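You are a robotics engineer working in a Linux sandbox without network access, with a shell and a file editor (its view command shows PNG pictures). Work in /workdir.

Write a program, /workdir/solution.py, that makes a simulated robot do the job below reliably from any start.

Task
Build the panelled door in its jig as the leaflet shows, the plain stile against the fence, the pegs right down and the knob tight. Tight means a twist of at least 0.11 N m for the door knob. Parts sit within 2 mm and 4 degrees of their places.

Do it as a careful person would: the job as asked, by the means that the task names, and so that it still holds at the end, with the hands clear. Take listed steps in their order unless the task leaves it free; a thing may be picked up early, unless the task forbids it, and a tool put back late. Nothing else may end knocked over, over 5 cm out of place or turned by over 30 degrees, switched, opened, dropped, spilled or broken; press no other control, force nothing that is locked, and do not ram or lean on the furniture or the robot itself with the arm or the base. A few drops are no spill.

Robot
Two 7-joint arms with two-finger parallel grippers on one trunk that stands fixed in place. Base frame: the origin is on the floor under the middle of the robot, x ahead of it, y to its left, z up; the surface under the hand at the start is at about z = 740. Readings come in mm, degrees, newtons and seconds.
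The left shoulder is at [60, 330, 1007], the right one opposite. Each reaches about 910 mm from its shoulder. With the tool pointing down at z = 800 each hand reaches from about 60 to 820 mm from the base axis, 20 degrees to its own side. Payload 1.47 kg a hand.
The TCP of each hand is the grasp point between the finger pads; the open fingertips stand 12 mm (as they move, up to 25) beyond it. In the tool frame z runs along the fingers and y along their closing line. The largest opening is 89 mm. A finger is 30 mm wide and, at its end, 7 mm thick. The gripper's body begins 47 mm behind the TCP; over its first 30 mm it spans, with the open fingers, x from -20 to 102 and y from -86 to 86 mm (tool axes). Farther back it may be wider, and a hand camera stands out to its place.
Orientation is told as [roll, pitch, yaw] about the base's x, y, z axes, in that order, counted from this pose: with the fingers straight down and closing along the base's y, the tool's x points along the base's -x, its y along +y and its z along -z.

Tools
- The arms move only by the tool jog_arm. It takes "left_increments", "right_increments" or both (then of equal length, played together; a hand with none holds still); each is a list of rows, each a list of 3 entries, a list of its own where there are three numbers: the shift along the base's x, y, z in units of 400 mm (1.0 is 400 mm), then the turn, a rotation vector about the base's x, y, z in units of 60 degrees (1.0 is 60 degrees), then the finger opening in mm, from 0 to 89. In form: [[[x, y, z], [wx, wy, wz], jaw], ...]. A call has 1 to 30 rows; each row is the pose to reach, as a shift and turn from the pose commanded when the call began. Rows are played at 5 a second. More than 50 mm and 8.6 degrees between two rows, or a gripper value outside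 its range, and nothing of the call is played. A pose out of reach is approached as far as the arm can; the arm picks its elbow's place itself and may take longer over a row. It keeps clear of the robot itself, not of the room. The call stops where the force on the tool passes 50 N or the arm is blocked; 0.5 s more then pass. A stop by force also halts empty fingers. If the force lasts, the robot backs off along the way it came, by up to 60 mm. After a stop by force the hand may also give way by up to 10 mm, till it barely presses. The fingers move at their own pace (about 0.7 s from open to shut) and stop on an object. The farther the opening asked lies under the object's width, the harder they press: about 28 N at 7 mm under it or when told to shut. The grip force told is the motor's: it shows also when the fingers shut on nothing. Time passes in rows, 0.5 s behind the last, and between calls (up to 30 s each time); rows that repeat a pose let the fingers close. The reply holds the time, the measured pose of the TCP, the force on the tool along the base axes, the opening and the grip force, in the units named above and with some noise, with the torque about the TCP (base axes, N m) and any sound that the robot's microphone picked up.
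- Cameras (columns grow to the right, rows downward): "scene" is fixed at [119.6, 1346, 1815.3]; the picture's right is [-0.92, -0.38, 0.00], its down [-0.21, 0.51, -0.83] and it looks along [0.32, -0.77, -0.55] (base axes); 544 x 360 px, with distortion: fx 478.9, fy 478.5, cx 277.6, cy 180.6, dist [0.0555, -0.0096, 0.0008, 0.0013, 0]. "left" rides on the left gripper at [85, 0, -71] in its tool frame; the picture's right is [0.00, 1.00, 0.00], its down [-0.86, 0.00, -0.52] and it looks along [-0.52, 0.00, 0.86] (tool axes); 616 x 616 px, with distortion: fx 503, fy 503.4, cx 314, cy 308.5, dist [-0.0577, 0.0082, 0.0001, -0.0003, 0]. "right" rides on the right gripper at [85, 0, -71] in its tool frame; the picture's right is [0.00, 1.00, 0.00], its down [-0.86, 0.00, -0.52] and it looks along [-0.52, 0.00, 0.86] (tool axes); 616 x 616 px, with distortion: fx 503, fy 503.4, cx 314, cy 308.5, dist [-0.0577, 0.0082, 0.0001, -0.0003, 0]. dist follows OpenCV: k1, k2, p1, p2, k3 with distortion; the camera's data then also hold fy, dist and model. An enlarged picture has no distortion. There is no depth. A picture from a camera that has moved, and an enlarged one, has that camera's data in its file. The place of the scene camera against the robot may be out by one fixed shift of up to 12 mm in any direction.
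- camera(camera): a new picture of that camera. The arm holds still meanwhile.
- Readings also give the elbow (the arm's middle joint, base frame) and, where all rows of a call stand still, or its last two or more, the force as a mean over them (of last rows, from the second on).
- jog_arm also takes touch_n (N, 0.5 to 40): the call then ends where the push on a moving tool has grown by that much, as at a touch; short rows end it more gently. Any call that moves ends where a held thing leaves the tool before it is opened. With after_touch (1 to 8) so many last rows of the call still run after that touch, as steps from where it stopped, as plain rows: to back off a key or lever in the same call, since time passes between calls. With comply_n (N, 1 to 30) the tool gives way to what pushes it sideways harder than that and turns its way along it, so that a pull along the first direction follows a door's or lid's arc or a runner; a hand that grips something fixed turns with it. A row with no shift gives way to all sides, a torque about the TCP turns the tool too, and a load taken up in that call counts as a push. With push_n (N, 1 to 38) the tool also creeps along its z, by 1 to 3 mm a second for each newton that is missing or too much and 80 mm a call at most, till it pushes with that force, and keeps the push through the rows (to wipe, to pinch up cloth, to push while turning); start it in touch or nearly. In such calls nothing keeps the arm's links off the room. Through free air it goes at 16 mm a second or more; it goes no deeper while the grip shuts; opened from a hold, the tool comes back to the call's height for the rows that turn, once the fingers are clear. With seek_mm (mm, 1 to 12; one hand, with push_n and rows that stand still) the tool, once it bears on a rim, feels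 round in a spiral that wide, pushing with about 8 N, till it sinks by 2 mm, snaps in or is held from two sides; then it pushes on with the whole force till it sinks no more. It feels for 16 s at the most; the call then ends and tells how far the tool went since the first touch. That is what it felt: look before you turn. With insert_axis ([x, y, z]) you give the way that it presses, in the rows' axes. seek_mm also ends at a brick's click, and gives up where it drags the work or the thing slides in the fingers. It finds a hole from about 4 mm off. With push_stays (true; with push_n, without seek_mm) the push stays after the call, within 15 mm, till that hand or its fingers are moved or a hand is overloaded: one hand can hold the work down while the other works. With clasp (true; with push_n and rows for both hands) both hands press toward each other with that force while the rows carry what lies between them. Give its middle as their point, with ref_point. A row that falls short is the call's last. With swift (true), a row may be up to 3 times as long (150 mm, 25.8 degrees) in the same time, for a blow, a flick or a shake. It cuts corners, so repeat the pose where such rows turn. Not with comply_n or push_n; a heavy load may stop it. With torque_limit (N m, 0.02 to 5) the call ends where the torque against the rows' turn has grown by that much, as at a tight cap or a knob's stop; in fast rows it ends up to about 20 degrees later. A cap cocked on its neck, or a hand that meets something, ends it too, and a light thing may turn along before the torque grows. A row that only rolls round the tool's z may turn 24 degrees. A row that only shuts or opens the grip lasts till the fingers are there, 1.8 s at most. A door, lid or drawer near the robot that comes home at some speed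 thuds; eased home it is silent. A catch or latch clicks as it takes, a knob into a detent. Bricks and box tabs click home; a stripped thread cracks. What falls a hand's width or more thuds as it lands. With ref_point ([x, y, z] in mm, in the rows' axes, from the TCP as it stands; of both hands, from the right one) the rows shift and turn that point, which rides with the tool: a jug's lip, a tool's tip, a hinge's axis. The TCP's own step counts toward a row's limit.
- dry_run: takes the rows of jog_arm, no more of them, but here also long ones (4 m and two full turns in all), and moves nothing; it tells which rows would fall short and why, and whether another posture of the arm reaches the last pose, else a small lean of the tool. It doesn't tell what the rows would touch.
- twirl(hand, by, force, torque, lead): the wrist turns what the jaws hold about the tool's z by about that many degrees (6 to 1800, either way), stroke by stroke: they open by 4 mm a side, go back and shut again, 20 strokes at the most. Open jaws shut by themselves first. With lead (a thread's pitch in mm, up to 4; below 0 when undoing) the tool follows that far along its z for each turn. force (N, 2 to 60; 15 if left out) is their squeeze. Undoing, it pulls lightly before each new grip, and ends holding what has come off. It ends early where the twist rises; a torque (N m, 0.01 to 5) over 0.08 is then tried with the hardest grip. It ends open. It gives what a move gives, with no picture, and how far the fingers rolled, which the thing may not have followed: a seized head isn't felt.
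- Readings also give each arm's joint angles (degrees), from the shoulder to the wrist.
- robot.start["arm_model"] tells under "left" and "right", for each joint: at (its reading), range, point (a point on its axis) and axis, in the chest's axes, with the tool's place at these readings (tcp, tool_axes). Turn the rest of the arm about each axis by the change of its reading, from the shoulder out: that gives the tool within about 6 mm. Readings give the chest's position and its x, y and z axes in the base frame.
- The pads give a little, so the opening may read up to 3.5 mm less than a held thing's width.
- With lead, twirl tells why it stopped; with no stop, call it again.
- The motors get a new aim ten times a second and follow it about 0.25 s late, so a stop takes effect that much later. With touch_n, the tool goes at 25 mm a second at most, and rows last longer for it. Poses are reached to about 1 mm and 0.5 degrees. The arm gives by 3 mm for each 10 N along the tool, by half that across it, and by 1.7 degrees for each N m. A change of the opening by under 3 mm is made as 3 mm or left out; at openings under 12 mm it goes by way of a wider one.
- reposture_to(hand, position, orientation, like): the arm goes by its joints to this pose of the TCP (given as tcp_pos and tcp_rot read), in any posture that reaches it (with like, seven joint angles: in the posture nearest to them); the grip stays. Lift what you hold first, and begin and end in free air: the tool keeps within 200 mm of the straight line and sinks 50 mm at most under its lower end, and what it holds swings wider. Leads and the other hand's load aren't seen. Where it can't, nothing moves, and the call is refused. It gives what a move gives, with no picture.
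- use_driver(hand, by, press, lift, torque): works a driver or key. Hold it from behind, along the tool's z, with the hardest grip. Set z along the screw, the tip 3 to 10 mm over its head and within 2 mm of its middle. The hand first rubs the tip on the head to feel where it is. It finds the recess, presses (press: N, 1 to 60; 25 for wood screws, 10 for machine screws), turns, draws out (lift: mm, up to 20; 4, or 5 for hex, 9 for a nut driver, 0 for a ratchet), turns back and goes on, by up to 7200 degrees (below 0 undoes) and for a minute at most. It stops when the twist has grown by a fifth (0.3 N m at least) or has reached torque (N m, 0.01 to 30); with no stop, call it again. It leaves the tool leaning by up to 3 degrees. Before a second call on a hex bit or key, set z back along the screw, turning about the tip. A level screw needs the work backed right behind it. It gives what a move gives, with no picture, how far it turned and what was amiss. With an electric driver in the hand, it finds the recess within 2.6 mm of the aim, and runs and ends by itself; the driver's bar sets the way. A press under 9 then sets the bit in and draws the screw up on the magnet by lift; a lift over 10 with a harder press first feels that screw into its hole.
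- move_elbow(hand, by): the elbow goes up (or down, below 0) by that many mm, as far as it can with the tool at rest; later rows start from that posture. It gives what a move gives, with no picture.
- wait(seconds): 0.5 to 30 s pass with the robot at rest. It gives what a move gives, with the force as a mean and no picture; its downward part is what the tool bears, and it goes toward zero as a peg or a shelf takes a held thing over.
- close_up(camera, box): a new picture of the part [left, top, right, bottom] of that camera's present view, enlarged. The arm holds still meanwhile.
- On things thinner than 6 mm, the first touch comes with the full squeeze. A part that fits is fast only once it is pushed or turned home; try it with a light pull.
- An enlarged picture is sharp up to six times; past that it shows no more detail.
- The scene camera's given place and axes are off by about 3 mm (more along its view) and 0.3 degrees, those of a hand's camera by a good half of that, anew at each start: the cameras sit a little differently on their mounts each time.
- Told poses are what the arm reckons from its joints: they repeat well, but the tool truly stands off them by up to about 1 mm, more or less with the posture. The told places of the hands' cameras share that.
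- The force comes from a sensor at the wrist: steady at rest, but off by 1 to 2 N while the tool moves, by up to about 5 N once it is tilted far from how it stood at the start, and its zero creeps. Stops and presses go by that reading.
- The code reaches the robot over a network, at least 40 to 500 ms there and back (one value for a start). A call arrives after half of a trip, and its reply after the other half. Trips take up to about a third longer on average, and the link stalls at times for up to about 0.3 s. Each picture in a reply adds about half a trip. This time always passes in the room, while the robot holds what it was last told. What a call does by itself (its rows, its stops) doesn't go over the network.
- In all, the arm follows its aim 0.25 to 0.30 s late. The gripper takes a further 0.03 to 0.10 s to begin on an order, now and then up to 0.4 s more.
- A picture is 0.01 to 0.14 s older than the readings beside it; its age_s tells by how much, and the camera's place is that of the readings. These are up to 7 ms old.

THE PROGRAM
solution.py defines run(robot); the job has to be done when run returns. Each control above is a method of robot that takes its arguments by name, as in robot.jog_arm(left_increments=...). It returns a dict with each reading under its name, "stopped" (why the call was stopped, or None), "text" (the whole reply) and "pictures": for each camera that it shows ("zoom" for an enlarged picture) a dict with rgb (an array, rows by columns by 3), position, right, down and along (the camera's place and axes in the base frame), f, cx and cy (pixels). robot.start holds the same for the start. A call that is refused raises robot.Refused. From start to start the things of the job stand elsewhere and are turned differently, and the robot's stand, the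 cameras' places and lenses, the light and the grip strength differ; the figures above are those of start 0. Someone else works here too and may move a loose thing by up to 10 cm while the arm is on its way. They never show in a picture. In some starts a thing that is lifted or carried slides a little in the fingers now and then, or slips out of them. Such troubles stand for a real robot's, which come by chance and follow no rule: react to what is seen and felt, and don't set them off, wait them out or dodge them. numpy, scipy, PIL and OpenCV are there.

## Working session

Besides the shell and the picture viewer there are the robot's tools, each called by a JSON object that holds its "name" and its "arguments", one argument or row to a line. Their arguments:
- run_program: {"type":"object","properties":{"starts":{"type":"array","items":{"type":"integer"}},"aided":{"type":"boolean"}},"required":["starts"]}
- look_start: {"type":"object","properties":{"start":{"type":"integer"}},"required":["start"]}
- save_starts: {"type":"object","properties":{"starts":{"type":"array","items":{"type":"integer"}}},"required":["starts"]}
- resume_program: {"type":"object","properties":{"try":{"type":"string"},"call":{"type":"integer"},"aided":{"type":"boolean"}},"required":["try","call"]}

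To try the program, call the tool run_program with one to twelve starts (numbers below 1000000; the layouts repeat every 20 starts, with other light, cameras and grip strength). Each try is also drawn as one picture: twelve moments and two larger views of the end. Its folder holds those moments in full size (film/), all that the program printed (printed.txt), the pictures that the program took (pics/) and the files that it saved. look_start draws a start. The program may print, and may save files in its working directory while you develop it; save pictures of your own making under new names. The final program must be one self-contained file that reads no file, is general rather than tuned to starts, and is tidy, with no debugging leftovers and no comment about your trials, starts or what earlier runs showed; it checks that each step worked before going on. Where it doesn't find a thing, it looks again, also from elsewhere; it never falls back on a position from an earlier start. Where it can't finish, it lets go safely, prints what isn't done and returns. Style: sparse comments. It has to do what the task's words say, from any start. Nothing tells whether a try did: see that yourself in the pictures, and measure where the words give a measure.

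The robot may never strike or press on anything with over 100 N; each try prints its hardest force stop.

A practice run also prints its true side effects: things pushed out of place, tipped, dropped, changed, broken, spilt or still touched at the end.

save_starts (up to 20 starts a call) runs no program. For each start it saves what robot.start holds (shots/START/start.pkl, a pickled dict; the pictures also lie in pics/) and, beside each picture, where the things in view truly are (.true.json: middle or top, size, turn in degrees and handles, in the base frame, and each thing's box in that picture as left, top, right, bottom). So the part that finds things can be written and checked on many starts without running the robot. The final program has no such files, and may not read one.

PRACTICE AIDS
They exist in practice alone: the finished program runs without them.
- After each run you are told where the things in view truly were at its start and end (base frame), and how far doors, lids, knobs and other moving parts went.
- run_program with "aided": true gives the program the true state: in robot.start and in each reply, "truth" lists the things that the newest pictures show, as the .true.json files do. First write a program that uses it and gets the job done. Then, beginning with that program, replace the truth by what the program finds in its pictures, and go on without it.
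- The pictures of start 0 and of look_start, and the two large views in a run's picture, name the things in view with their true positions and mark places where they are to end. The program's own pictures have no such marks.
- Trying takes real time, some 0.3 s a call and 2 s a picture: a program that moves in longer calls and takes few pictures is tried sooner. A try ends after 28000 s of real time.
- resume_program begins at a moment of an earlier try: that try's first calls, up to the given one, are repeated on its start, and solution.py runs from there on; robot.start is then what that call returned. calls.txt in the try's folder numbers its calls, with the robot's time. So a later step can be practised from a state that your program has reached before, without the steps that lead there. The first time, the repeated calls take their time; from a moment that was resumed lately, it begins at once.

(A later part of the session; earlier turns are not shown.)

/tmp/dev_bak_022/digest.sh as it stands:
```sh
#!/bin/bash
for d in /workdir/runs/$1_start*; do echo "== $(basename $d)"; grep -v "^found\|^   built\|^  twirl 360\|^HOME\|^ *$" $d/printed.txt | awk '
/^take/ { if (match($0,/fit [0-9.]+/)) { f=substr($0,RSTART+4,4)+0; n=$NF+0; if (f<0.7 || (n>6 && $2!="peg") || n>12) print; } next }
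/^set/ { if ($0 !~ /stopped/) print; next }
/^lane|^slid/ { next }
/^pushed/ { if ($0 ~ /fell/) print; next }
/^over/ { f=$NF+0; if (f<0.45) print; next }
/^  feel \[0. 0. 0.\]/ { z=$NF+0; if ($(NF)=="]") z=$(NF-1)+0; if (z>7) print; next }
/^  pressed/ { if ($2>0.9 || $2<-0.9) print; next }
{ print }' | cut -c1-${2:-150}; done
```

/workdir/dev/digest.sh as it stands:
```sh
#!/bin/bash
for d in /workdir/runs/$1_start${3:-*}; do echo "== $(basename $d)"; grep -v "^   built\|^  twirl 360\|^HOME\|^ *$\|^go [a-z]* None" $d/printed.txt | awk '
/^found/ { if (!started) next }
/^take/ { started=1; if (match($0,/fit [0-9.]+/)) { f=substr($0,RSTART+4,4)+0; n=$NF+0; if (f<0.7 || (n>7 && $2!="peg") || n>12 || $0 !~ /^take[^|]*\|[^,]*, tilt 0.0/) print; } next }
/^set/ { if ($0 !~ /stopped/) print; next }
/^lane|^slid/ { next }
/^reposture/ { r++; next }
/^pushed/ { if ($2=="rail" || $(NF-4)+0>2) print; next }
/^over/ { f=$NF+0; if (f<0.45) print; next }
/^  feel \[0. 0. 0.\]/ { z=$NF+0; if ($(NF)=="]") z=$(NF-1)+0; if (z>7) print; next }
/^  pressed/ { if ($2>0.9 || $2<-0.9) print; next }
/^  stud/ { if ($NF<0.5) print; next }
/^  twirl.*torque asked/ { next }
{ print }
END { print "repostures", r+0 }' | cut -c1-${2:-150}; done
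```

{"name": "run_program", "arguments": {
  "starts": [100,101,102,103,104,105,106,108]
}}

```text
start 100: the program ran to its end; ended at 934 s after 330 calls; force stops 0; side effects: none; picture: runs/032_start100/film.png
truly, at the start (base frame, mm): plain stile middle [640.0, 216.0, 749.0], turned -7.0 degrees; knob stile middle [631.0, -198.0, 755.0], turned 2.0 degrees; muntin middle [703.0, -523.0, 749.0], turned -157.0 degrees; door rail middle [685.0, 285.0, 749.0], turned 90.0 degrees; door panel middle [749.0, 373.0, 748.0], turned 8.0 degrees; door rail middle [710.0, -272.0, 749.0], turned -81.0 degrees; door panel middle [813.0, -363.0, 748.0], turned -179.0 degrees; walnut peg middle [620.0, 382.0, 760.0], turned 33.0 degrees; walnut peg middle [530.0, 370.0, 764.0], turned -90.0 degrees; walnut peg middle [530.0, 330.0, 764.0], turned -90.0 degrees; walnut peg middle [530.0, 290.0, 764.0], turned -90.0 degrees; door knob middle [493.0, -260.0, 754.0], turned 19.0 degrees
truly, at the end (base frame, mm): plain stile middle [735.0, -1.0, 761.0], turned -90.0 degrees; knob stile middle [575.0, 0.0, 767.0], turned 90.0 degrees; muntin middle [655.0, -1.0, 761.0], turned -90.0 degrees; door rail middle [655.0, 109.0, 761.0], turned 90.0 degrees; door panel middle [693.0, -1.0, 760.0], turned -90.0 degrees; door rail middle [655.0, -111.0, 761.0], turned -90.0 degrees; door panel middle [616.0, -1.0, 760.0], turned -90.0 degrees; walnut peg middle [730.0, 108.0, 772.0], turned 11.0 degrees; walnut peg middle [580.0, 108.0, 772.0], turned -123.0 degrees; walnut peg middle [580.0, -110.0, 772.0], turned -123.0 degrees; walnut peg middle [730.0, -110.0, 772.0], turned -123.0 degrees; door knob middle [573.0, 0.0, 784.0], turned 49.0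 degrees; leaflet middle [940.0, 93.0, 873.0], turned -98.0 degrees
 -480.0, 1040.0 | yaw -150.0, tilt 0.0) [-124.0, 49.7, 125.0, 122.5, -38.6, 91.0, -17.5]
go right None (634.2, 0.6, 1004.4 | yaw 180.0, tilt 16.2) [-107.8, -40.0, 121.0, 78.2, 29.7, 64.4, 15.3]
   built plain stile [ 0.2 -0.4  0. ] 0.92
   built rail [-0.8  0.1  0. ] 0.92
   built rail [ 0.7 -1.  -0.1] 1.00
   built knob stile [-0.2 -0.5 -0. ] 0.94
square [-0.2 -0.5 -0.  -0.4]
The door is built.

start 101: the program ran to its end; ended at 779 s after 305 calls; force stops 0; side effects: none; picture: runs/032_start101/film.png
truly, at the start (base frame, mm): plain stile middle [441.0, 111.0, 749.0], turned -179.0 degrees; knob stile middle [508.0, -320.0, 755.0], turned -8.0 degrees; muntin middle [513.0, -574.0, 749.0], turned -6.0 degrees; door rail middle [568.0, 183.0, 749.0], turned -99.0 degrees; door panel middle [565.0, 282.0, 748.0], turned 1.0 degrees; door rail middle [333.0, -197.0, 749.0], turned 180.0 degrees; door panel middle [442.0, -454.0, 748.0], turned -10.0 degrees; walnut peg middle [372.0, 383.0, 760.0], turned -36.0 degrees; walnut peg middle [380.0, 270.0, 764.0], turned -90.0 degrees; walnut peg middle [380.0, 230.0, 764.0], turned -90.0 degrees; walnut peg middle [380.0, 190.0, 764.0], turned -90.0 degrees; door knob middle [320.0, -369.0, 754.0], turned 135.0 degrees; leaflet middle [776.0, -180.0, 873.0], turned -95.0 degrees
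truly, at the end (base frame, mm): plain stile middle [585.0, -99.0, 761.0], turned -90.0 degrees; knob stile middle [425.0, -99.0, 767.0], turned 90.0 degrees; muntin middle [505.0, -99.0, 761.0], turned 90.0 degrees; door rail middle [505.0, 11.0, 761.0], turned 90.0 degrees; door panel middle [543.0, -99.0, 760.0], turned -90.0 degrees; door rail middle [505.0, -209.0, 761.0], turned -90.0 degrees; door panel middle [466.0, -99.0, 760.0], turned 90.0 degrees; walnut peg middle [430.0, -208.0, 772.0], turned -101.0 degrees; walnut peg middle [430.0, 10.0, 772.0], turned -123.0 degrees; walnut peg middle [580.0, -208.0, 772.0], turned -147.0 degrees; walnut peg middle [580.0, 10.0, 772.0], turned -121.0 degrees; door knob middle [423.0, -99.0, 784.0], turned 166.0 degrees; leaflet middle [776.0, -180.0, 873.0], turned -95.0 degrees
tilt 0.0) [21.5, 5.5, 13.5, 144.4, -2.6, 30.1, 36.8]
pushed knob stile right -0.9 [-16.6   1.1   5.9]
go right None (537.2, -126.5, 999.1 | yaw -30.0, tilt 26.2) [14.6, 24.1, -0.3, 80.0, 18.1, 95.1, -137.2]
   built plain stile [0.6 1.4 0. ] 0.52
   built rail [ 1.2  1.  -0. ] 0.99
   built rail [0.1 1.  0.1] 0.99
   built knob stile [0.6 0.7 0. ] 0.97
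square [0.6 0.7 0.  1. ]
The door is built.

start 102: the program ran to its end; ended at 891 s after 326 calls; force stops 0; side effects: none; picture: runs/032_start102/film.png
truly, at the start (base frame, mm): plain stile middle [620.0, 257.0, 749.0], turned -179.0 degrees; knob stile middle [578.0, -153.0, 755.0], turned -6.0 degrees; muntin middle [659.0, -420.0, 749.0], turned 179.0 degrees; door rail middle [613.0, 352.0, 749.0], turned 81.0 degrees; door panel middle [687.0, 480.0, 748.0], turned 166.0 degrees; door rail middle [654.0, -234.0, 749.0], turned -92.0 degrees; door panel middle [640.0, -316.0, 748.0], turned 0.0 degrees; walnut peg middle [556.0, 537.0, 760.0], turned -125.0 degrees; walnut peg middle [480.0, 420.0, 764.0], turned -90.0 degrees; walnut peg middle [480.0, 380.0, 764.0], turned -90.0 degrees; walnut peg middle [480.0, 340.0, 764.0], turned -90.0 degrees; door knob middle [490.0, -267.0, 754.0], turned 59.0 degrees
truly, at the end (base frame, mm): plain stile middle [685.0, 49.0, 761.0], turned -90.0 degrees; knob stile middle [526.0, 50.0, 767.0], turned 90.0 degrees; muntin middle [605.0, 49.0, 761.0], turned -90.0 degrees; door rail middle [605.0, 160.0, 761.0], turned 90.0 degrees; door panel middle [644.0, 49.0, 760.0], turned 90.0 degrees; door rail middle [605.0, -60.0, 761.0], turned -90.0 degrees; door panel middle [566.0, 49.0, 760.0], turned 90.0 degrees; walnut peg middle [530.0, -59.0, 772.0], turned 169.0 degrees; walnut peg middle [680.0, 158.0, 772.0], turned -123.0 degrees; walnut peg middle [530.0, 159.0, 772.0], turned -123.0 degrees; walnut peg middle [680.0, -60.0, 772.0], turned -124.0 degrees; door knob middle [524.0, 50.0, 784.0], turned 90.0 degrees; leaflet middle [896.0, -49.0, 873.0], turned -101.0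 degrees
0, -480.0, 1040.0 | yaw -150.0, tilt 0.0) [-126.7, 46.7, 125.5, 122.8, -36.2, 89.1, -20.1]
go right None (583.6, 50.3, 1004.4 | yaw 180.0, tilt 16.2) [-106.6, -31.4, 133.8, 82.7, 14.7, 61.0, 28.7]
   built plain stile [ 0.1 -1.   0.1] 0.74
   built rail [ 0.6 -0.5  0. ] 1.00
   built rail [-0.4 -0.  -0. ] 0.99
   built knob stile [0.9 0.3 0. ] 0.93
square [ 0.9  0.3  0.  -0.3]
The door is built.

start 103: the program ran to its end; ended at 1311 s after 483 calls; force stops 0; side effects: none; picture: runs/032_start103/film.png
truly, at the start (base frame, mm): plain stile middle [390.0, 200.0, 749.0], turned 179.0 degrees; knob stile middle [433.0, -242.0, 755.0], turned -3.0 degrees; muntin middle [473.0, -437.0, 749.0], turned 174.0 degrees; door rail middle [558.0, 302.0, 749.0], turned -103.0 degrees; door panel middle [505.0, 413.0, 748.0], turned 10.0 degrees; door rail middle [483.0, -540.0, 749.0], turned 104.0 degrees; door panel middle [485.0, -341.0, 748.0], turned 176.0 degrees; walnut peg middle [269.0, 364.0, 760.0], turned -128.0 degrees; walnut peg middle [359.0, 381.0, 760.0], turned -47.0 degrees; walnut peg middle [330.0, 330.0, 764.0], turned -90.0 degrees; walnut peg middle [381.0, 277.0, 760.0], turned 4.0 degrees; door knob middle [339.0, -350.0, 754.0], turned 38.0 degrees; leaflet middle [734.0, -134.0, 873.0], turned -83.0 degrees
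truly, at the end (base frame, mm): plain stile middle [535.0, 0.0, 761.0], turned -90.0 degrees; knob stile middle [375.0, 1.0, 767.0], turned 90.0 degrees; muntin middle [455.0, 1.0, 761.0], turned -90.0 degrees; door rail middle [455.0, -109.0, 761.0], turned -90.0 degrees; door panel middle [494.0, 1.0, 760.0], turned -90.0 degrees; door rail middle [455.0, 111.0, 761.0], turned 90.0 degrees; door panel middle [416.0, 1.0, 760.0], turned -90.0 degrees; walnut peg middle [380.0, 110.0, 772.0], turned -169.0 degrees; walnut peg middle [530.0, 109.0, 772.0], turned -79.0 degrees; walnut peg middle [380.0, -108.0, 772.0], turned -146.0 degrees; walnut peg middle [530.0, -109.0, 772.0], turned -34.0 degrees; door knob middle [373.0, 1.0, 784.0], turned 99.0 degrees; leaflet middle [734.0, -134.0, 873.0], turned -83.0 degrees
 [-27.8, -21.0, 3.3, 125.8, 1.3, 75.1, -54.8] [-128.2, 45.5, 126.0, 123.0, -35.1, 88.2, -20.8]
go left None (486.1, 26.4, 999.1 | yaw 30.0, tilt 26.2) [-27.3, 54.2, 86.4, 84.6, -27.9, 92.0, -93.6]
   built plain stile [ 0.4  2.2 -0. ] 0.61
   built rail [ 1.1  1.4 -0.1] 0.97
   built rail [0.4 0.7 0. ] 0.99
   built knob stile [-0.1  0.8  0. ] 0.97
square [-0.1  0.8  0.   1.1]
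The door is built.

start 104: the program ran to its end; ended at 779 s after 289 calls; force stops 0; side effects: none; picture: runs/032_start104/film.png
truly, at the start (base frame, mm): plain stile middle [489.0, 157.0, 749.0], turned 7.0 degrees; knob stile middle [508.0, -267.0, 755.0], turned 174.0 degrees; muntin middle [481.0, -535.0, 749.0], turned -10.0 degrees; door rail middle [543.0, 230.0, 749.0], turned 88.0 degrees; door panel middle [631.0, 339.0, 748.0], turned 20.0 degrees; door rail middle [535.0, -335.0, 749.0], turned -90.0 degrees; door panel middle [538.0, -425.0, 748.0], turned -11.0 degrees; walnut peg middle [452.0, 422.0, 760.0], turned -39.0 degrees; walnut peg middle [380.0, 320.0, 764.0], turned -90.0 degrees; walnut peg middle [380.0, 280.0, 764.0], turned -90.0 degrees; walnut peg middle [380.0, 240.0, 764.0], turned -90.0 degrees; door knob middle [375.0, -364.0, 754.0], turned -57.0 degrees; leaflet middle [820.0, -40.0, 873.0], turned -98.0 degrees
truly, at the end (base frame, mm): plain stile middle [585.0, -51.0, 761.0], turned -90.0 degrees; knob stile middle [425.0, -51.0, 767.0], turned 90.0 degrees; muntin middle [505.0, -51.0, 761.0], turned 90.0 degrees; door rail middle [505.0, 59.0, 761.0], turned 90.0 degrees; door panel middle [466.0, -51.0, 760.0], turned -90.0 degrees; door rail middle [505.0, -161.0, 761.0], turned -90.0 degrees; door panel middle [544.0, -51.0, 760.0], turned 90.0 degrees; walnut peg middle [430.0, -160.0, 772.0], turned -101.0 degrees; walnut peg middle [580.0, 58.0, 772.0], turned -122.0 degrees; walnut peg middle [430.0, 58.0, 772.0], turned -123.0 degrees; walnut peg middle [581.0, -160.0, 772.0], turned -124.0 degrees; door knob middle [423.0, -51.0, 784.0], turned -25.0 degrees; leaflet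 middle [820.0, -40.0, 873.0], turned -98.0 degrees
1]
  twirl 1.0 the twist at the wrist rose to the torque asked for [-0.6 -0.5 37.1]
  knob 0.6
go right None (537.4, -76.0, 999.1 | yaw -30.0, tilt 26.2) [0.3, 29.4, 26.4, 76.0, 8.6, 92.5, -125.3]
   built plain stile [0.5 1.3 0. ] 0.61
   built rail [ 0.6 -0.8  0. ] 1.00
   built rail [ 0.1 -0.5 -0. ] 1.00
   built knob stile [ 0.1 -0.8  0.3] 0.96
square [ 0.1 -0.8  0.3 -0.6]
The door is built.

start 105: the program ran to its end; ended at 910 s after 357 calls; force stops 0; side effects: none; picture: runs/032_start105/film.png
truly, at the start (base frame, mm): plain stile middle [545.0, 264.0, 749.0], turned -1.0 degrees; knob stile middle [437.0, -171.0, 755.0], turned -177.0 degrees; muntin middle [601.0, -394.0, 749.0], turned -3.0 degrees; door rail middle [526.0, 343.0, 749.0], turned 93.0 degrees; door panel middle [581.0, 443.0, 748.0], turned 16.0 degrees; door rail middle [515.0, -234.0, 749.0], turned -92.0 degrees; door panel middle [522.0, -316.0, 748.0], turned 2.0 degrees; walnut peg middle [428.0, 556.0, 760.0], turned -162.0 degrees; walnut peg middle [380.0, 420.0, 764.0], turned -90.0 degrees; walnut peg middle [380.0, 380.0, 764.0], turned -90.0 degrees; walnut peg middle [380.0, 340.0, 764.0], turned -90.0 degrees; door knob middle [319.0, -318.0, 754.0], turned 156.0 degrees; leaflet middle [818.0, 2.0, 873.0], turned -82.0 degrees
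truly, at the end (base frame, mm): plain stile middle [585.0, 50.0, 761.0], turned -90.0 degrees; knob stile middle [425.0, 50.0, 767.0], turned 90.0 degrees; muntin middle [505.0, 51.0, 761.0], turned 90.0 degrees; door rail middle [505.0, 160.0, 761.0], turned 90.0 degrees; door panel middle [467.0, 51.0, 760.0], turned -90.0 degrees; door rail middle [505.0, -60.0, 761.0], turned -90.0 degrees; door panel middle [544.0, 50.0, 760.0], turned 90.0 degrees; walnut peg middle [430.0, -58.0, 772.0], turned 123.0 degrees; walnut peg middle [580.0, -59.0, 772.0], turned -147.0 degrees; walnut peg middle [430.0, 160.0, 772.0], turned -146.0 degrees; walnut peg middle [580.0, 159.0, 772.0], turned -124.0 degrees; door knob middle [423.0, 50.0, 784.0], turned -168.0 degrees; leaflet middle [818.0, 2.0, 873.0], turned -82.0 degrees
4.7, 18.1, 54.2, 136.7, -25.7, 35.2, 59.7]
pushed knob stile left -0.3 [-14.8   1.2   3.8]
go left None (537.4, 74.9, 999.1 | yaw 30.0, tilt 26.2) [-25.4, 52.3, 78.1, 74.5, -25.4, 96.8, -103.2]
   built plain stile [ 0.1 -0.2  0. ] 0.91
   built rail [ 0.4  0.7 -0. ] 0.99
   built rail [ 0.8  0.6 -0.1] 0.99
   built knob stile [ 0.3  0.7 -0.1] 1.00
square [ 0.3  0.7 -0.1  0.7]
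The door is built.

start 106: the program ran to its end; ended at 980 s after 392 calls; force stops 0; side effects: none; picture: runs/032_start106/film.png
truly, at the start (base frame, mm): plain stile middle [478.0, 208.0, 749.0], turned -4.0 degrees; knob stile middle [490.0, -178.0, 755.0], turned 179.0 degrees; muntin middle [654.0, -495.0, 749.0], turned 178.0 degrees; door rail middle [570.0, 308.0, 749.0], turned 109.0 degrees; door panel middle [600.0, 473.0, 748.0], turned 80.0 degrees; door rail middle [521.0, -288.0, 749.0], turned -86.0 degrees; door panel middle [500.0, -369.0, 748.0], turned -2.0 degrees; walnut peg middle [481.0, 528.0, 760.0], turned -83.0 degrees; walnut peg middle [526.0, 475.0, 760.0], turned -114.0 degrees; door knob middle [466.0, -229.0, 754.0], turned -177.0 degrees; leaflet middle [802.0, -61.0, 873.0], turned -97.0 degrees
truly, at the end (base frame, mm): plain stile middle [585.0, 0.0, 761.0], turned -90.0 degrees; knob stile middle [425.0, 1.0, 767.0], turned 90.0 degrees; muntin middle [505.0, 1.0, 761.0], turned -90.0 degrees; door rail middle [505.0, -109.0, 761.0], turned -90.0 degrees; door panel middle [466.0, 1.0, 760.0], turned 90.0 degrees; door rail middle [505.0, 111.0, 761.0], turned 90.0 degrees; door panel middle [544.0, 0.0, 760.0], turned 90.0 degrees; walnut peg middle [430.0, 110.0, 772.0], turned -146.0 degrees; walnut peg middle [580.0, -109.0, 772.0], turned -169.0 degrees; walnut peg middle [580.0, 109.0, 772.0], turned -124.0 degrees; walnut peg middle [430.0, -108.0, 772.0], turned -124.0 degrees; door knob middle [423.0, 1.0, 784.0], turned -147.0 degrees; leaflet middle [802.0, -61.0, 873.0], turned -97.0 degrees
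00.0, -480.0, 1040.0 | yaw -150.0, tilt 0.0) [-128.5, 45.2, 126.1, 123.0, -34.6, 87.9, -20.9]
go right None (484.3, -0.0, 1004.4 | yaw 180.0, tilt 16.2) [-105.5, -3.2, 146.5, 111.7, -11.1, 53.6, 46.8]
   built plain stile [-0.1  1.4  0. ] 0.71
   built rail [ 0.9  0.5 -0. ] 1.00
   built rail [-4.3  0.7 -0.1] 0.85
   built knob stile [0.7 0.9 0.1] 1.00
square [0.7 0.9 0.1 0.6]
The door is built.

start 108: the program ran to its end; ended at 863 s after 344 calls; force stops 0; side effects: none; picture: runs/032_start108/film.png
truly, at the start (base frame, mm): plain stile middle [528.0, 200.0, 749.0], turned 172.0 degrees; knob stile middle [393.0, -207.0, 755.0], turned 178.0 degrees; muntin middle [368.0, -501.0, 749.0], turned 156.0 degrees; door rail middle [501.0, 278.0, 749.0], turned 88.0 degrees; door panel middle [474.0, 414.0, 748.0], turned -36.0 degrees; door rail middle [503.0, -280.0, 749.0], turned -94.0 degrees; door panel middle [499.0, -355.0, 748.0], turned 0.0 degrees; walnut peg middle [313.0, 454.0, 760.0], turned 109.0 degrees; walnut peg middle [330.0, 370.0, 764.0], turned -90.0 degrees; walnut peg middle [330.0, 330.0, 764.0], turned -90.0 degrees; walnut peg middle [330.0, 290.0, 764.0], turned -90.0 degrees; door knob middle [365.0, -365.0, 754.0], turned 123.0 degrees
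truly, at the end (base frame, mm): plain stile middle [535.0, -1.0, 761.0], turned -90.0 degrees; knob stile middle [393.0, -207.0, 755.0], turned 178.0 degrees; muntin middle [456.0, 2.0, 761.0], turned -90.0 degrees; door rail middle [455.0, 113.0, 761.0], turned 88.0 degrees; door panel middle [495.0, 0.0, 760.0], turned -90.0 degrees; door rail middle [455.0, -109.0, 761.0], turned -91.0 degrees; door panel middle [417.0, 3.0, 760.0], turned 90.0 degrees; walnut peg middle [313.0, 454.0, 760.0], turned 109.0 degrees; walnut peg middle [330.0, 370.0, 764.0], turned -90.0 degrees; walnut peg middle [330.0, 330.0, 764.0], turned -90.0 degrees; walnut peg middle [330.0, 290.0, 764.0], turned -90.0 degrees; door knob middle [365.0, -365.0, 754.0], turned 123.0 degrees; leaflet middle [775.0, 47.0, 873.0], turned -90.0 degrees
.8, 2.3, 75.2, -55.4] [-128.6, 44.9, 126.2, 123.1, -34.6, 87.8, -21.0]
go right None (486.5, -25.2, 999.1 | yaw -30.0, tilt 26.2) [-26.8, 54.7, 86.5, 84.1, -28.5, 92.3, -92.7]
   built plain stile [ 0.6  1.  -0. ] 0.58
   built rail [ 0.3  3.1 -2.3] 0.99
   built rail [ 0.3  1.9 -1.3] 0.99
Not finished: the panel does not go in. Not done: panel, knob stile, peg, peg, peg, peg, knob, squaring up.
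```

```bash
cd /workdir && grep -v "^go [a-z]* None\|^reposture\|^ *$" runs/032_start108/printed.txt | cut -c1-140 | sed -n 1,170p
```

```text
found plain stile (527.1, 199.1, 740.0 | yaw 171.5, tilt 0.0) 1.00
found panel (472.8, 412.7, 740.0 | yaw 144.0, tilt 0.0) 0.98
found panel (499.2, -354.5, 740.0 | yaw -0.4, tilt 0.0) 0.98
found rack (328.0, 347.6, 740.0 | yaw 89.9, tilt 0.0) 0.95
found knob stile (393.6, -206.5, 740.0 | yaw 177.6, tilt 0.0) 0.91
found muntin (368.4, -500.1, 740.0 | yaw 155.9, tilt 0.0) 0.88
found rail (499.9, 276.8, 740.0 | yaw -2.3, tilt 0.0) 0.88
found rail (501.1, -281.5, 740.0 | yaw 175.5, tilt 0.0) 0.81
found peg (311.6, 453.6, 740.0 | yaw 0.0, tilt 0.0) 1.00
found peg (328.2, 369.1, 744.0 | yaw 0.0, tilt 0.0) 0.93
found peg (328.1, 329.1, 744.0 | yaw -0.0, tilt 0.0) 0.92
found peg (328.8, 289.1, 744.0 | yaw 0.0, tilt 0.0) 0.90
found knob (365.4, -364.9, 740.0 | yaw 0.0, tilt 0.0) 0.87
take plain stile (527.1, 199.1, 740.0 | yaw 171.5, tilt 0.0) left fit 1.00 [-0.3  0.4 -0. ] (0.0, 0.0, 26.9 | yaw -0.0, tilt 0.0) 48 1.3
set plain stile stopped in r [ 0.2 -0.1  0. ] [-1.3  0.2  1.2]
lane plain stile [-44.1  -1.2  -0. ] 0.0
take plain stile (489.5, -1.7, 752.0 | yaw -90.0, tilt 0.0) right fit 1.00 [1.1 0.3 0. ] (0.0, 0.0, 26.9 | yaw -0.0, tilt 0.0) 48 0.1
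slid plain stile -57.3 [ 0.5 -0.1  0.2]
pushed plain stile right 0.1 [-1.2 -0.5 -0.2]
HOME plain stile [ 0.3  1.  -0. ]
take rail (499.9, 276.8, 740.0 | yaw -2.3, tilt 0.0) left fit 0.96 [ 0.1  0.2 -0. ] (0.0, 0.0, 26.5 | yaw 180.0, tilt 0.0) 52 0.2
set rail stopped in r [0.6 0.6 0.2] [-0.6 -0.1  0.5]
   built plain stile [ 0.4 -0.1  0. ] 0.70
lane rail [-32.6  -0.9   0.3] 110.0
take rail (421.6, 109.0, 752.0 | yaw 0.1, tilt 0.0) right fit 0.93 [ 0.5 -0.1 -0. ] (0.0, 0.0, 26.5 | yaw -0.0, tilt 0.0) 52 0.1
slid rail -98.5 [-6.2 -2.6  1.7]
   built plain stile [-0.2  1.  -0.2] 0.73
HOME rail [-0.5  0.3  0. ]
take rail (501.1, -281.5, 740.0 | yaw 175.5, tilt 0.0) right fit 0.92 [ 1.2  1.2 -0. ] (0.0, 0.0, 26.5 | yaw -0.0, tilt 0.0) 52 0.5
set rail stopped in r [ 0.8 -0.5 -0.4] [0.1 0.6 0. ]
   built plain stile [-0.3  0.4 -0.2] 0.67
   built rail [ 0.6  0.8 -0.3] 0.98
lane rail [-33.1  -0.8  -0.2] -110.0
take rail (420.6, -112.1, 752.0 | yaw 179.8, tilt 0.0) left fit 0.93 [-0.5  0.7 -0. ] (0.0, 0.0, 26.5 | yaw -0.0, tilt 0.0) 52 0.1
slid rail -97.3 [-5.   1.2  5. ]
   built plain stile [ 0.2  0.4 -0. ] 0.66
   built rail [ 0.6  0.5 -0.6] 0.99
HOME rail [0.7 0.3 0. ]
take panel (472.8, 412.7, 740.0 | yaw 144.0, tilt 0.0) left fit 1.00 [ 0.2  0.6 -0. ] (0.0, 0.0, 23.3 | yaw -0.0, tilt 0.0) 70 0.1
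set panel stopped in r [ 0.2 -0.4  0.1] [-0.6  0.4  0.6]
   built plain stile [ 0.4 -0.6  0. ] 0.68
   built rail [ 0.1  0.2 -0.5] 0.99
   built rail [-0.  -0.4  0.1] 0.99
lane panel [-162.6   -2.4    0.1] 0.0
take panel (329.7, -2.3, 752.0 | yaw 89.8, tilt 0.0) left fit 1.00 [ 0.7  0.1 -0. ] (0.0, 0.0, 23.3 | yaw -0.0, tilt 0.0) 70 0.1
  caught -185.3 -182.6 [-1.9 -0.4  5.3] -0.18
  caught -180.3 -180.3 [-6.   0.   5.9] -0.76
  slanted -175.5 [-1.5  1.5  6.6]
slid panel -159.8 [-2.9 -0.2  6.2]
pushed panel left -0.5 [-1.6  0.3  1.2]
   built plain stile [ 0.6  0.5 -0. ] 0.60
   built rail [ 0.6  1.5 -1.1] 0.99
   built rail [ 0.1  1.2 -1. ] 0.98
HOME panel [ 0.   0.7 -0. ]
take muntin (368.4, -500.1, 740.0 | yaw 155.9, tilt 0.0) right fit 1.00 [-1.  -0.8 -0. ] (0.0, 0.0, 27.2 | yaw -0.0, tilt 0.0) 44 0.3
set muntin stopped in r [0.3 0.2 0.1] [ 0.1 -0.2  0. ]
   built plain stile [ 0.6  0.5 -0. ] 0.59
   built rail [ 0.5  1.4 -1.1] 0.99
   built rail [ 0.2  1.1 -1. ] 0.98
lane muntin [-112.7   -0.1    0.2] 2.1
take muntin (340.9, -1.5, 752.0 | yaw -89.7, tilt 0.0) right fit 1.00 [0.9 0.1 0. ] (0.0, 0.0, 27.2 | yaw -0.0, tilt 0.0) 44 0.1
  caught -174.2 -174.4 [-7.1 -0.7  3.5] -0.58
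  slanted -170.7 [-0.5  0.9  3.1]
slid muntin -150.3 [ 0.1 -0.3  0.3]
pushed muntin right -0.3 [ 0.  -0.3 -0.2]
   built plain stile [ 0.5 -0.9  0. ] 0.69
   built rail [-0.2  2.1 -2.1] 0.99
   built rail [ 0.5  0.6 -1.2] 0.98
HOME muntin [-0.   2.9  0. ]
take panel (499.2, -354.5, 740.0 | yaw -0.4, tilt 0.0) right fit 1.00 [-0.6 -0.5 -0. ] (0.0, 0.0, 23.3 | yaw 180.0, tilt 0.0) 70 0.2
set panel stopped in r [0.  0.4 0.1] [-0.3  0.2  0.6]
   built plain stile [ 0.7  1.  -0. ] 0.60
   built rail [ 0.3  3.  -2.3] 1.00
   built rail [ 0.4  1.9 -1.3] 0.97
lane panel [-86.2   2.6  -0.3] 4.3
take panel (328.8, 0.7, 752.0 | yaw 89.7, tilt 0.0) left fit 0.87 [-1.5  0.8 -0. ] (0.0, 0.0, 23.3 | yaw -0.0, tilt 0.0) 70 0.1
slid panel -167.2 [-0.4 -0.3  0.5]
pushed panel left -0.4 [-0.4  0.1  0.5]
   built plain stile [ 0.6  0.6 -0. ] 0.59
   built rail [ 0.2  3.  -2.3] 1.00
   built rail [ 0.3  1.7 -1.3] 0.98
lane panel [-0.   3.8 -0. ] 4.1
pushed panel right -0.3 [-0.3 -0.1 -0.4]
   built plain stile [ 0.5 -0.7  0. ] 0.69
   built rail [-0.3  2.3 -2.1] 0.97
   built rail [ 0.5  0.8 -1.2] 0.98
lane panel [-0.   3.8 -0. ] 4.3
pushed panel left -0.1 [-0.4 -0.5  0.6]
   built plain stile [ 0.6  0.5 -0. ] 0.58
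   built rail [ 0.2  3.1 -2.4] 0.99
   built rail [ 0.2  1.7 -1.3] 0.98
lane panel [ 0.   3.8 -0. ] 3.0
pushed panel right -0.1 [-0.4  0.1 -0.1]
   built plain stile [ 0.5 -0.7  0. ] 0.67
   built rail [-0.4  2.3 -2.1] 0.97
   built rail [ 0.5  0.7 -1.1] 0.99
lane panel [-0.   3.8 -0. ] 3.1
pushed panel left 0.0 [ 0.2 -0.2  0. ]
   built plain stile [ 0.5  0.  -0. ] 0.65
   built rail [-0.2  2.9 -2.3] 1.00
   built rail [-0.1  1.1 -1.3] 0.98
lane panel [-0.   3.8 -0. ] 3.8
pushed panel right 0.1 [-0.7  0.   0.1]
   built plain stile [ 0.5 -0.6  0. ] 0.68
   built rail [-0.3  2.4 -2.1] 0.97
   built rail [ 0.4  0.8 -1.2] 0.99
lane panel [-0.1  3.8 -0. ] 4.4
pushed panel left 0.1 [-0.1 -0.3  0.5]
   built plain stile [ 0.5  0.4 -0. ] 0.60
   built rail [ 0.1  2.9 -2.3] 0.99
   built rail [ 0.1  1.5 -1.3] 0.98
lane panel [-0.1  3.8 -0. ] 2.8
pushed panel right -0.2 [-0.6  0.  -0.3]
   built plain stile [ 0.4 -0.6 -0. ] 0.67
   built rail [-0.5  2.6 -2.1] 0.98
   built rail [ 0.2  0.8 -1.2] 0.99
lane panel [ 0.   3.8 -0. ] 3.3
pushed panel left -0.2 [-0.2 -0.4  0.2]
   built plain stile [ 0.5  0.1 -0. ] 0.62
   built rail [ 0.   3.  -2.3] 1.00
   built rail [ 0.   1.3 -1.3] 0.99
lane panel [-0.   3.8 -0. ] 4.0
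pushed panel right 0.3 [-0.4  0.1 -0.5]
   built plain stile [ 0.5 -0.6 -0. ] 0.67
   built rail [-0.3  2.4 -2.2] 0.97
   built rail [ 0.4  0.8 -1.2] 0.98
lane panel [-0.3  3.8 -0. ] 4.5
pushed panel left 0.2 [ 0.4 -0.1  0.5]
   built plain stile [ 0.6  0.5 -0. ] 0.60
   built rail [ 0.2  3.1 -2.3] 1.00
   built rail [ 0.2  1.7 -1.3] 0.98
lane panel [-0.2  3.8 -0. ] 3.0
pushed panel right 0.1 [-0.9  0.1 -0.7]
   built plain stile [ 0.4 -0.6 -0. ] 0.67
   built rail [-0.6  2.6 -2.1] 0.97
   built rail [ 0.2  0.7 -1.2] 0.97
lane panel [-0.1  3.8 -0. ] 3.3
pushed panel left -0.3 [-0.3  0.1  0. ]
   built plain stile [ 0.6  0.4 -0. ] 0.60
   built rail [ 0.1  2.9 -2.3] 0.99
   built rail [ 0.3  1.5 -1.3] 0.98
lane panel [ 0.   3.8 -0. ] 4.0
pushed panel right -0.5 [-0.8  0.1 -0.5]
   built plain stile [ 0.5 -0.6  0. ] 0.69
   built rail [-0.3  2.4 -2.2] 0.99
   built rail [ 0.4  0.8 -1.2] 0.99
lane panel [ 0.   3.8 -0. ] 4.4
pushed panel left -0.8 [0.  0.1 0. ]
   built plain stile [ 0.6  0.3 -0. ] 0.60
   built rail [ 0.1  2.9 -2.3] 0.99
   built rail [ 0.1  1.4 -1.3] 0.98
lane panel [ 0.   3.8 -0. ] 2.8
pushed panel right 0.2 [-0.8  0.5 -0.9]
   built plain stile [ 0.5 -0.7  0. ] 0.67
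   built rail [-0.4  2.4 -2.1] 0.97
   built rail [ 0.4  0.8 -1.2] 0.99
lane panel [-0.2  3.8 -0. ] 3.2
pushed panel left -0.6 [-0.4 -0.3  0.5]
   built plain stile [ 0.6  1.  -0. ] 0.58
   built rail [ 0.3  3.1 -2.3] 0.99
   built rail [ 0.3  1.9 -1.3] 0.99
Not finished: the panel does not go in. Not done: panel, knob stile, peg, peg, peg, peg, knob, squaring up.
```

```bash
cd /workdir && for s in 100 101 102 103 104 105 106; do dev/digest.sh 032 140 $s; done; ls runs/032_start108/pics | tail -5
```

```text
== 032_start100
  caught -60.1 -57.7 [-1.8 -0.2  2.1] -0.02
  caught -179.6 -179.9 [-9.2 -2.5  4.4] 0.68
  slanted -175.3 [-1.  -0.7  3.5]
pushed rail right 1.0 [-0.6 -0.6  0.3]
pass on peg (529.7, 289.6, 744.0 | yaw -0.0, tilt 0.0)
  knob 1.2
square [-1.9 -2.8  0.8 -2.1]
  nudge [ 0.5 -0.5  0. ] 0.55
square [-0.2 -0.5 -0.  -0.4]
The door is built.
repostures 9
== 032_start101
  knob 0.2
square [-1.9  2.3  0.4  1.4]
  nudge [ 0.3  0.9 -0. ] 0.83
square [0.6 0.7 0.  1. ]
The door is built.
repostures 5
== 032_start102
came down (572.5, 158.4, 792.4 | yaw 179.9, tilt 0.2) (572.6, 159.5, 778.5 | yaw -179.9, tilt 0.0)
Trying again: the rail was in the way of the fingers.
found rail (544.9, 109.3, 752.0 | yaw -2.3, tilt 0.0) 0.85
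  caught -181.0 -177.6 [-1.   0.3  2.5] 0.06
  caught -211.5 -207.7 [-0.5  0.   2.7] -0.07
  feel [0. 0. 0.] [ 0.1 -0.1 15.8]
  twist [ 0.4  0.3 15.2]
  knob 0.3
square [-0.8 -0.1  0.7 -0.3]
square [ 0.9  0.3  0.  -0.3]
The door is built.
repostures 7
== 032_start103
Trying again: the panel is no longer between the fingers.
found panel (487.9, 382.2, 740.0 | yaw 177.4, tilt 0.0) 1.00
  feel [0. 0. 0.] [-0.3 -0.3 14.9]
Trying again: the peg is no longer between the fingers.
found peg (360.7, 160.3, 745.0 | yaw 89.7, tilt 90.0) 0.90
pass on peg (359.4, 161.2, 745.0 | yaw 89.8, tilt 90.0)
take peg (359.4, 161.2, 745.0 | yaw 89.8, tilt 90.0) left fit 0.89 [-0.  -0.6 -0. ] (-24.0, -0.0, 34.3 | yaw 0.0, tilt 35.0) 22 4.0
Trying again: the peg is no longer between the fingers.
found peg (360.3, 155.9, 755.3 | yaw 85.7, tilt 105.8) 0.81
pass on peg (362.9, 155.6, 755.3 | yaw 90.7, tilt 105.8)
take peg (362.9, 155.6, 755.3 | yaw 90.7, tilt 105.8) right fit 1.00 [-1.4  1.8 -0. ] (-24.0, 0.0, 5.7 | yaw 180.0, tilt 145.0) 22 3.4
Trying again: the peg is no longer between the fingers.
found peg (359.3, 156.1, 755.7 | yaw 85.6, tilt 106.5) 0.81
pass on peg (362.8, 154.9, 755.7 | yaw 90.4, tilt 106.5)
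take peg (362.8, 154.9, 755.7 | yaw 90.4, tilt 106.5) right fit 0.98 [-2.6  2.9  0. ] (-24.0, 0.0, 5.7 | yaw 180.0, tilt 145.0) 22 3.4
Trying again: the peg is no longer between the fingers.
found peg (358.9, 155.5, 753.3 | yaw 84.5, tilt 102.4) 0.85
pass on peg (361.6, 153.2, 753.3 | yaw 88.5, tilt 102.4)
take peg (361.6, 153.2, 753.3 | yaw 88.5, tilt 102.4) right fit 1.00 [-2.7  3.4  0. ] (-24.0, 0.0, 5.7 | yaw 180.0, tilt 145.0) 22 4.0
Trying again: the peg is no longer between the fingers.
found peg (360.3, 155.3, 755.2 | yaw 84.8, tilt 105.8) 0.83
pass on peg (363.4, 155.2, 755.2 | yaw 89.2, tilt 105.8)
take peg (363.4, 155.2, 755.2 | yaw 89.2, tilt 105.8) right fit 0.93 [-2.3  1.6 -0. ] (-24.0, 0.0, 5.7 | yaw 180.0, tilt 145.0) 22 3.4
Trying again: the peg is no longer between the fingers.
found peg (361.5, 154.9, 755.7 | yaw 82.5, tilt 106.6) 0.81
pass on peg (365.2, 156.5, 755.7 | yaw 87.7, tilt 106.6)
take peg (365.2, 156.5, 755.7 | yaw 87.7, tilt 106.6) right fit 0.97 [-3.2  0.8 -0. ] (-24.0, 0.0, 5.7 | yaw 180.0, tilt 145.0) 22 3.5
Trying again: the peg is no longer between the fingers.
found peg (364.6, 155.3, 755.2 | yaw 83.5, tilt 105.7) 0.82
pass on peg (367.3, 157.1, 755.2 | yaw 87.7, tilt 105.7)
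take peg (367.3, 157.1, 755.2 | yaw 87.7, tilt 105.7) right fit 0.88 [-2.2 -0.6 -0. ] (-24.0, 0.0, 5.7 | yaw 180.0, tilt 145.0) 22 3.4
Trying again: the peg is no longer between the fingers.
found peg (365.0, 155.7, 756.2 | yaw 83.2, tilt 107.1) 0.80
pass on peg (368.9, 157.0, 756.2 | yaw 88.4, tilt 107.1)
take peg (368.9, 157.0, 756.2 | yaw 88.4, tilt 107.1) right fit 0.98 [-2.6  0.4 -0. ] (-24.0, 0.0, 5.7 | yaw 180.0, tilt 145.0) 22 3.4
Trying again: the peg is no longer between the fingers.
found peg (364.6, 155.6, 754.8 | yaw 84.3, tilt 105.0) 0.81
pass on peg (367.1, 156.6, 754.8 | yaw 88.7, tilt 105.0)
take peg (367.1, 156.6, 754.8 | yaw 88.7, tilt 105.0) right fit 0.92 [-2.3  0.6 -0. ] (-24.0, 0.0, 5.7 | yaw 180.0, tilt 145.0) 22 3.4
Trying again: the peg is no longer between the fingers.
found peg (365.6, 155.5, 754.8 | yaw 84.1, tilt 105.1) 0.84
pass on peg (369.0, 155.8, 754.8 | yaw 88.9, tilt 105.1)
take peg (369.0, 155.8, 754.8 | yaw 88.9, tilt 105.1) right fit 0.98 [-2.8  1.  -0. ] (-24.0, 0.0, 5.7 | yaw 180.0, tilt 145.0) 22 3.4
Trying again: the peg is no longer between the fingers.
found peg (366.2, 155.3, 745.0 | yaw 84.7, tilt 90.0) 0.83
pass on peg (365.8, 155.6, 745.0 | yaw 84.3, tilt 90.0)
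take peg (365.8, 155.6, 745.0 | yaw 84.3, tilt 90.0) left fit 0.94 [ 0.2  0.4 -0. ] (-24.0, -0.0, 40.3 | yaw 0.0, tilt 35.0) 22 4.7
  feel [0. 0. 0.] [ 0.3  0.  15.2]
  twist [ 0.2 -0.2 15.7]
  knob 0.5
square [-1.5  3.1  0.5  1.7]
  nudge [ 0.9 -0.6 -0. ] 0.84
square [-0.1  0.8  0.   1.1]
The door is built.
repostures 10
== 032_start104
  knob 0.6
square [ 0.1 -0.8  0.3 -0.6]
The door is built.
repostures 4
== 032_start105
Trying again: the panel is no longer between the fingers.
found panel (562.5, 430.8, 740.0 | yaw 8.4, tilt 0.0) 0.99
Trying again: the peg is no longer between the fingers.
found peg (413.4, 279.7, 745.0 | yaw 43.3, tilt 90.0) 0.89
  feel [0. 0. 0.] [-0.5 -0.6 15.9]
  twist [ 0.2 -0.1 16.3]
  feel [1.9 1.1 0. ] [0.9 0.8 7.8]
pass on peg (413.4, 279.7, 745.0 | yaw 43.3, tilt 90.0)
take peg (413.4, 279.7, 745.0 | yaw 43.3, tilt 90.0) right fit 1.00 [-0.8  0.2  0. ] (-24.0, -0.0, 5.7 | yaw -180.0, tilt 145.0) 22 3.9
  feel [0. 0. 0.] [ 0.5 -0.1 12.9]
  twist [ 0.3  0.3 12.9]
  feel [1.  0.5 0. ] [ 1.1  0.7 13. ]
  twist [ 0.9  0.3 13.1]
  feel [0.  1.1 0. ] [-0.3  1.6  7.6]
  knob 1.2
square [-1.7  1.5  0.3  1. ]
  nudge [ 0.6  0.5 -0. ] 0.85
square [ 0.3  0.7 -0.1  0.7]
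The door is built.
repostures 6
== 032_start106
  caught -63.9 -60.9 [-1.5  0.3  2. ] -0.01
Trying again: the rail is no longer between the fingers.
found rail (498.3, 185.5, 740.0 | yaw 10.5, tilt 0.0) 0.90
  caught -181.2 -181.1 [-6.2 -2.1  4.3] -0.38
  slanted -178.6 [-1.   0.4  3.2]
  caught -174.1 -174.5 [-6.9 -2.5  4.3] -0.54
  slanted -171.0 [-1.8 -0.7  3.5]
pushed rail left 0.2 [0.5 0.3 0.5]
Trying again: the knob stile was in the way of the fingers.
found knob stile (381.2, -24.4, 752.0 | yaw 89.4, tilt 0.0) 0.84
Trying again: the peg is no longer between the fingers.
found peg (420.3, -53.7, 770.0 | yaw 0.0, tilt 0.0) 1.00
  knob 0.2
square [-1.2  1.3  0.7  0.7]
  nudge [-0.3 -0.5 -0. ] 0.92
square [0.7 0.9 0.1 0.6]
The door is built.
repostures 8
374_right.png
383_left.json
383_left.png
393_right.json
393_right.png
```

```bash
cd /workdir && grep -n -i "peg" runs/032_start103/printed.txt | sed -n 5,22p | cut -c1-170; grep -n "camera" runs/032_start103/calls.txt | sed -n 38,60p | cut -c1-100
```

```text
165:take peg (382.1, 276.3, 740.0 | yaw -0.0, tilt 0.0) left fit 1.00 [-1.1  0.8  0. ] (0.0, 0.0, 50.0 | yaw 45.0, tilt 0.0) 22 5.0
167:over peg stile [0.4 0.4 0. ] 0.72 held [-0.2  0.   0.7] 0.6 0.91
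171:take peg (359.6, 379.9, 740.0 | yaw -0.0, tilt 0.0) left fit 0.93 [-0.8  0.7  0. ] (0.0, 0.0, 50.0 | yaw 60.0, tilt 0.0) 22 5.0
173:over peg stile [-0.1 -0.   0. ] 0.76 held [-0.1  0.   0.7] 0.3 1.00
177:take peg (331.1, 329.1, 744.0 | yaw 0.0, tilt 0.0) left fit 0.93 [-1.2  1.  -0. ] (0.0, 0.0, 50.0 | yaw 60.0, tilt 0.0) 22 5.1
179:over peg stile [ 1.4  0.  -0. ] 1.00 held [ 0. -0.  0.] 0.1 0.56
183:take peg (269.7, 363.6, 740.0 | yaw 0.0, tilt 0.0) left fit 0.98 [-0.8  1.   0. ] (0.0, 0.0, 50.0 | yaw 60.0, tilt 0.0) 22 6.6
184:Trying again: the peg is no longer between the fingers.
187:found peg (360.7, 160.3, 745.0 | yaw 89.7, tilt 90.0) 0.90
195:pass on peg (359.4, 161.2, 745.0 | yaw 89.8, tilt 90.0)
197:take peg (359.4, 161.2, 745.0 | yaw 89.8, tilt 90.0) left fit 0.89 [-0.  -0.6 -0. ] (-24.0, -0.0, 34.3 | yaw 0.0, tilt 35.0) 22 4.0
198:Trying again: the peg is no longer between the fingers.
201:found peg (360.3, 155.9, 755.3 | yaw 85.7, tilt 105.8) 0.81
207:pass on peg (362.9, 155.6, 755.3 | yaw 90.7, tilt 105.8)
210:take peg (362.9, 155.6, 755.3 | yaw 90.7, tilt 105.8) right fit 1.00 [-1.4  1.8 -0. ] (-24.0, 0.0, 5.7 | yaw 180.0, tilt 145.0) 22 3.4
211:Trying again: the peg is no longer between the fingers.
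215:found peg (359.3, 156.1, 755.7 | yaw 85.6, tilt 106.5) 0.81
221:pass on peg (362.8, 154.9, 755.7 | yaw 90.4, tilt 106.5)
231:231 549.6 s camera
240:240 564.9 s camera
245:245 575.0 s camera
254:254 592.0 s camera
261:261 604.4 s camera
263:263 606.7 s camera
267:267 620.4 s camera
269:269 631.9 s camera
276:276 642.6 s camera
278:278 645.0 s camera
280:280 649.2 s camera
283:283 666.1 s camera
290:290 679.9 s camera
292:292 682.4 s camera
294:294 687.0 s camera
297:297 702.9 s camera
304:304 717.5 s camera
306:306 720.0 s camera
308:308 724.8 s camera
311:311 740.8 s camera
318:318 755.1 s camera
320:320 757.5 s camera
322:322 762.0 s camera
```

```bash
cd /workdir && cat dev/mont.py; sed -n 268,300p runs/032_start103/calls.txt | cut -c1-120 | tr '\n' ';'; ls runs/032_start103/pics | grep png | tr '\n' ' '
```

```text
import sys,cv2,numpy as np,glob,os
# mont.py cols size files...
cols=int(sys.argv[1]); sz=int(sys.argv[2]); fs=sys.argv[3:]
I=[]
for f in fs:
    im=cv2.imread(f); h,w=im.shape[:2]; k=sz/max(h,w)
    im=cv2.resize(im,(int(w*k),int(h*k)),interpolation=cv2.INTER_AREA if k<1 else cv2.INTER_CUBIC)
    if os.environ.get('FLIP'): im=im[::-1,::-1].copy()
    im=np.pad(im,((0,sz-im.shape[0]),(0,sz-im.shape[1]),(0,0)))
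    cv2.putText(im,os.path.basename(f)[:-4],(3,14),0,0.45,(0,255,255),1); I.append(im)
while len(I)%cols: I.append(np.zeros_like(I[0]))
cv2.imwrite('/workdir/tmp/a.png',np.vstack([np.hstack(I[i:i+cols]) for i in range(0,len(I),cols)]))
268 631.6 s jog_arm;269 631.9 s camera;270 633.5 s jog_arm;271 636.0 s jog_arm;272 637.1 s jog_arm;273 639.0 s jog_arm;274 639.9 s jog_arm;275 642.4 s jog_arm;276 642.6 s camera;277 644.8 s jog_arm;278 645.0 s camera;279 649.0 s jog_arm;280 649.2 s camera;281 661.8 s jog_arm;282 665.9 s jog_arm;283 666.1 s camera;284 667.7 s jog_arm;285 670.0 s jog_arm;286 671.2 s jog_arm;287 672.3 s jog_arm;288 677.0 s jog_arm;289 679.7 s jog_arm;290 679.9 s camera;291 682.2 s jog_arm;292 682.4 s camera;293 686.7 s jog_arm;294 687.0 s camera;295 698.5 s jog_arm;296 702.6 s jog_arm;297 702.9 s camera;298 704.5 s jog_arm;299 707.2 s jog_arm;300 708.6 s jog_arm;000_left.png 000_right.png 000_scene.png 011_left.png 014_left.png 016_right.png 020_right.png 023_right.png 035_right.png 046_right.png 049_right.png 064_left.png 069_right.png 079_right.png 083_left.png 095_right.png 098_left.png 110_right.png 113_left.png 121_left.png 124_left.png 126_left.png 129_left.png 140_left.png 142_left.png 160_right.png 164_right.png 175_right.png 177_right.png 195_left.png 198_right.png 207_right.png 209_right.png 226_left.png 229_right.png 239_right.png 249_left.png 251_left.png 257_left.png 266_left.png 271_left.png 281_left.png 286_left.png 296_left.png 303_left.png 305_left.png 310_left.png 312_left.png 319_left.png 321_left.png 324_left.png 327_right.png 335_left.png 337_left.png 339_left.png 342_right.png 350_left.png 352_left.png 354_left.png 357_right.png 364_left.png 367_left.png 369_left.png 372_right.png 379_left.png 381_left.png 384_left.png 387_right.png 394_left.png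 396_left.png 398_left.png 402_right.png 409_left.png 411_left.png 413_left.png 416_right.png 424_left.png 426_left.png 428_left.png 431_right.png 438_left.png 440_left.png 443_left.png 446_right.png 453_left.png 455_left.png 457_left.png 460_left.png 473_right.png 478_right.png 492_right.png 497_right.png 523_right.png 526_right.png 538_left.png 
```

```bash
cd /workdir && P=runs/032_start103/pics; python dev/mont.py 3 400 $P/296_left.png $P/303_left.png $P/312_left.png $P/319_left.png $P/327_right.png $P/342_right.png; sed -n 184,212p runs/032_start103/printed.txt | cut -c1-150
```

```text
Trying again: the peg is no longer between the fingers.
go left None (426.4, 135.7, 1132.6 | yaw 30.0, tilt 26.2) [-5.6, 2.9, 22.5, 87.1, 18.5, 107.8, -130.0]
go left None (300.5, 63.1, 1125.1 | yaw 30.0, tilt 4.2) [-0.7, -26.7, 33.9, 111.0, 17.9, 93.8, -119.2]
found peg (360.7, 160.3, 745.0 | yaw 89.7, tilt 90.0) 0.90
go left None (400.0, 480.0, 1040.0 | yaw 150.0, tilt 0.0) [-42.8, -21.9, 15.9, 125.7, 6.2, 75.4, -59.6]
reposture left [-42.8, -21.9, 15.9, 125.7, 6.2, 75.4, -59.6] [-128.7, 45.2, 126.4, 123.4, -35.0, 87.8, -21.2]
go left None (486.9, 25.1, 999.1 | yaw 30.0, tilt 26.2) [-27.0, 54.2, 86.1, 84.3, -27.9, 92.0, -93.1]
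   built plain stile [ 0.3  1.6 -0.1] 0.63
   built rail [ 0.8 -0.  -0.1] 0.99
   built rail [ 0.6 -0.1  0.1] 1.00
   built knob stile [ 0.2 -0.4  0.1] 1.00
pass on peg (359.4, 161.2, 745.0 | yaw 89.8, tilt 90.0)
go left None (359.5, 195.5, 824.0 | yaw 89.8, tilt 55.0) [-104.1, 68.6, 77.1, 159.9, -31.7, 32.8, -81.1]
take peg (359.4, 161.2, 745.0 | yaw 89.8, tilt 90.0) left fit 0.89 [-0.  -0.6 -0. ] (-24.0, -0.0, 34.3 | yaw 0.0, tilt 35.0) 22 4.0
Trying again: the peg is no longer between the fingers.
go left None (386.1, 211.5, 1132.6 | yaw 60.0, tilt 26.2) [-85.5, 52.9, 125.9, 110.2, -15.9, 96.2, -72.3]
go left None (279.8, 119.3, 1125.1 | yaw 30.0, tilt 4.2) [-77.1, 45.0, 143.3, 118.1, -21.4, 98.9, -78.8]
found peg (360.3, 155.9, 755.3 | yaw 85.7, tilt 105.8) 0.81
go left None (487.4, 25.6, 999.1 | yaw 30.0, tilt 26.2) [-25.0, 45.1, 76.3, 84.5, -18.0, 89.0, -100.2]
   built plain stile [ 0.4  1.5 -0. ] 0.62
   built rail [ 0.8 -0.1 -0.1] 1.00
   built rail [ 0.6 -0.3  0.1] 1.00
   built knob stile [ 0.2 -0.5  0.1] 1.00
pass on peg (362.9, 155.6, 755.3 | yaw 90.7, tilt 105.8)
go left None (400.0, 480.0, 1040.0 | yaw 150.0, tilt 0.0) [-139.2, 37.1, 130.8, 124.4, -27.5, 82.5, -28.2]
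go right None (362.8, 167.6, 831.8 | yaw -89.3, tilt 39.2) [-1.8, 39.0, 53.7, 127.9, -25.8, 0.6, -27.4]
take peg (362.9, 155.6, 755.3 | yaw 90.7, tilt 105.8) right fit 1.00 [-1.4  1.8 -0. ] (-24.0, 0.0, 5.7 | yaw 180.0, tilt 145.0) 22 3.4
Trying again: the peg is no longer between the fingers.
go right None (400.0, -480.0, 1040.0 | yaw -150.0, tilt 0.0) [-127.4, 46.2, 125.7, 123.0, -35.7, 88.7, -20.2]
```

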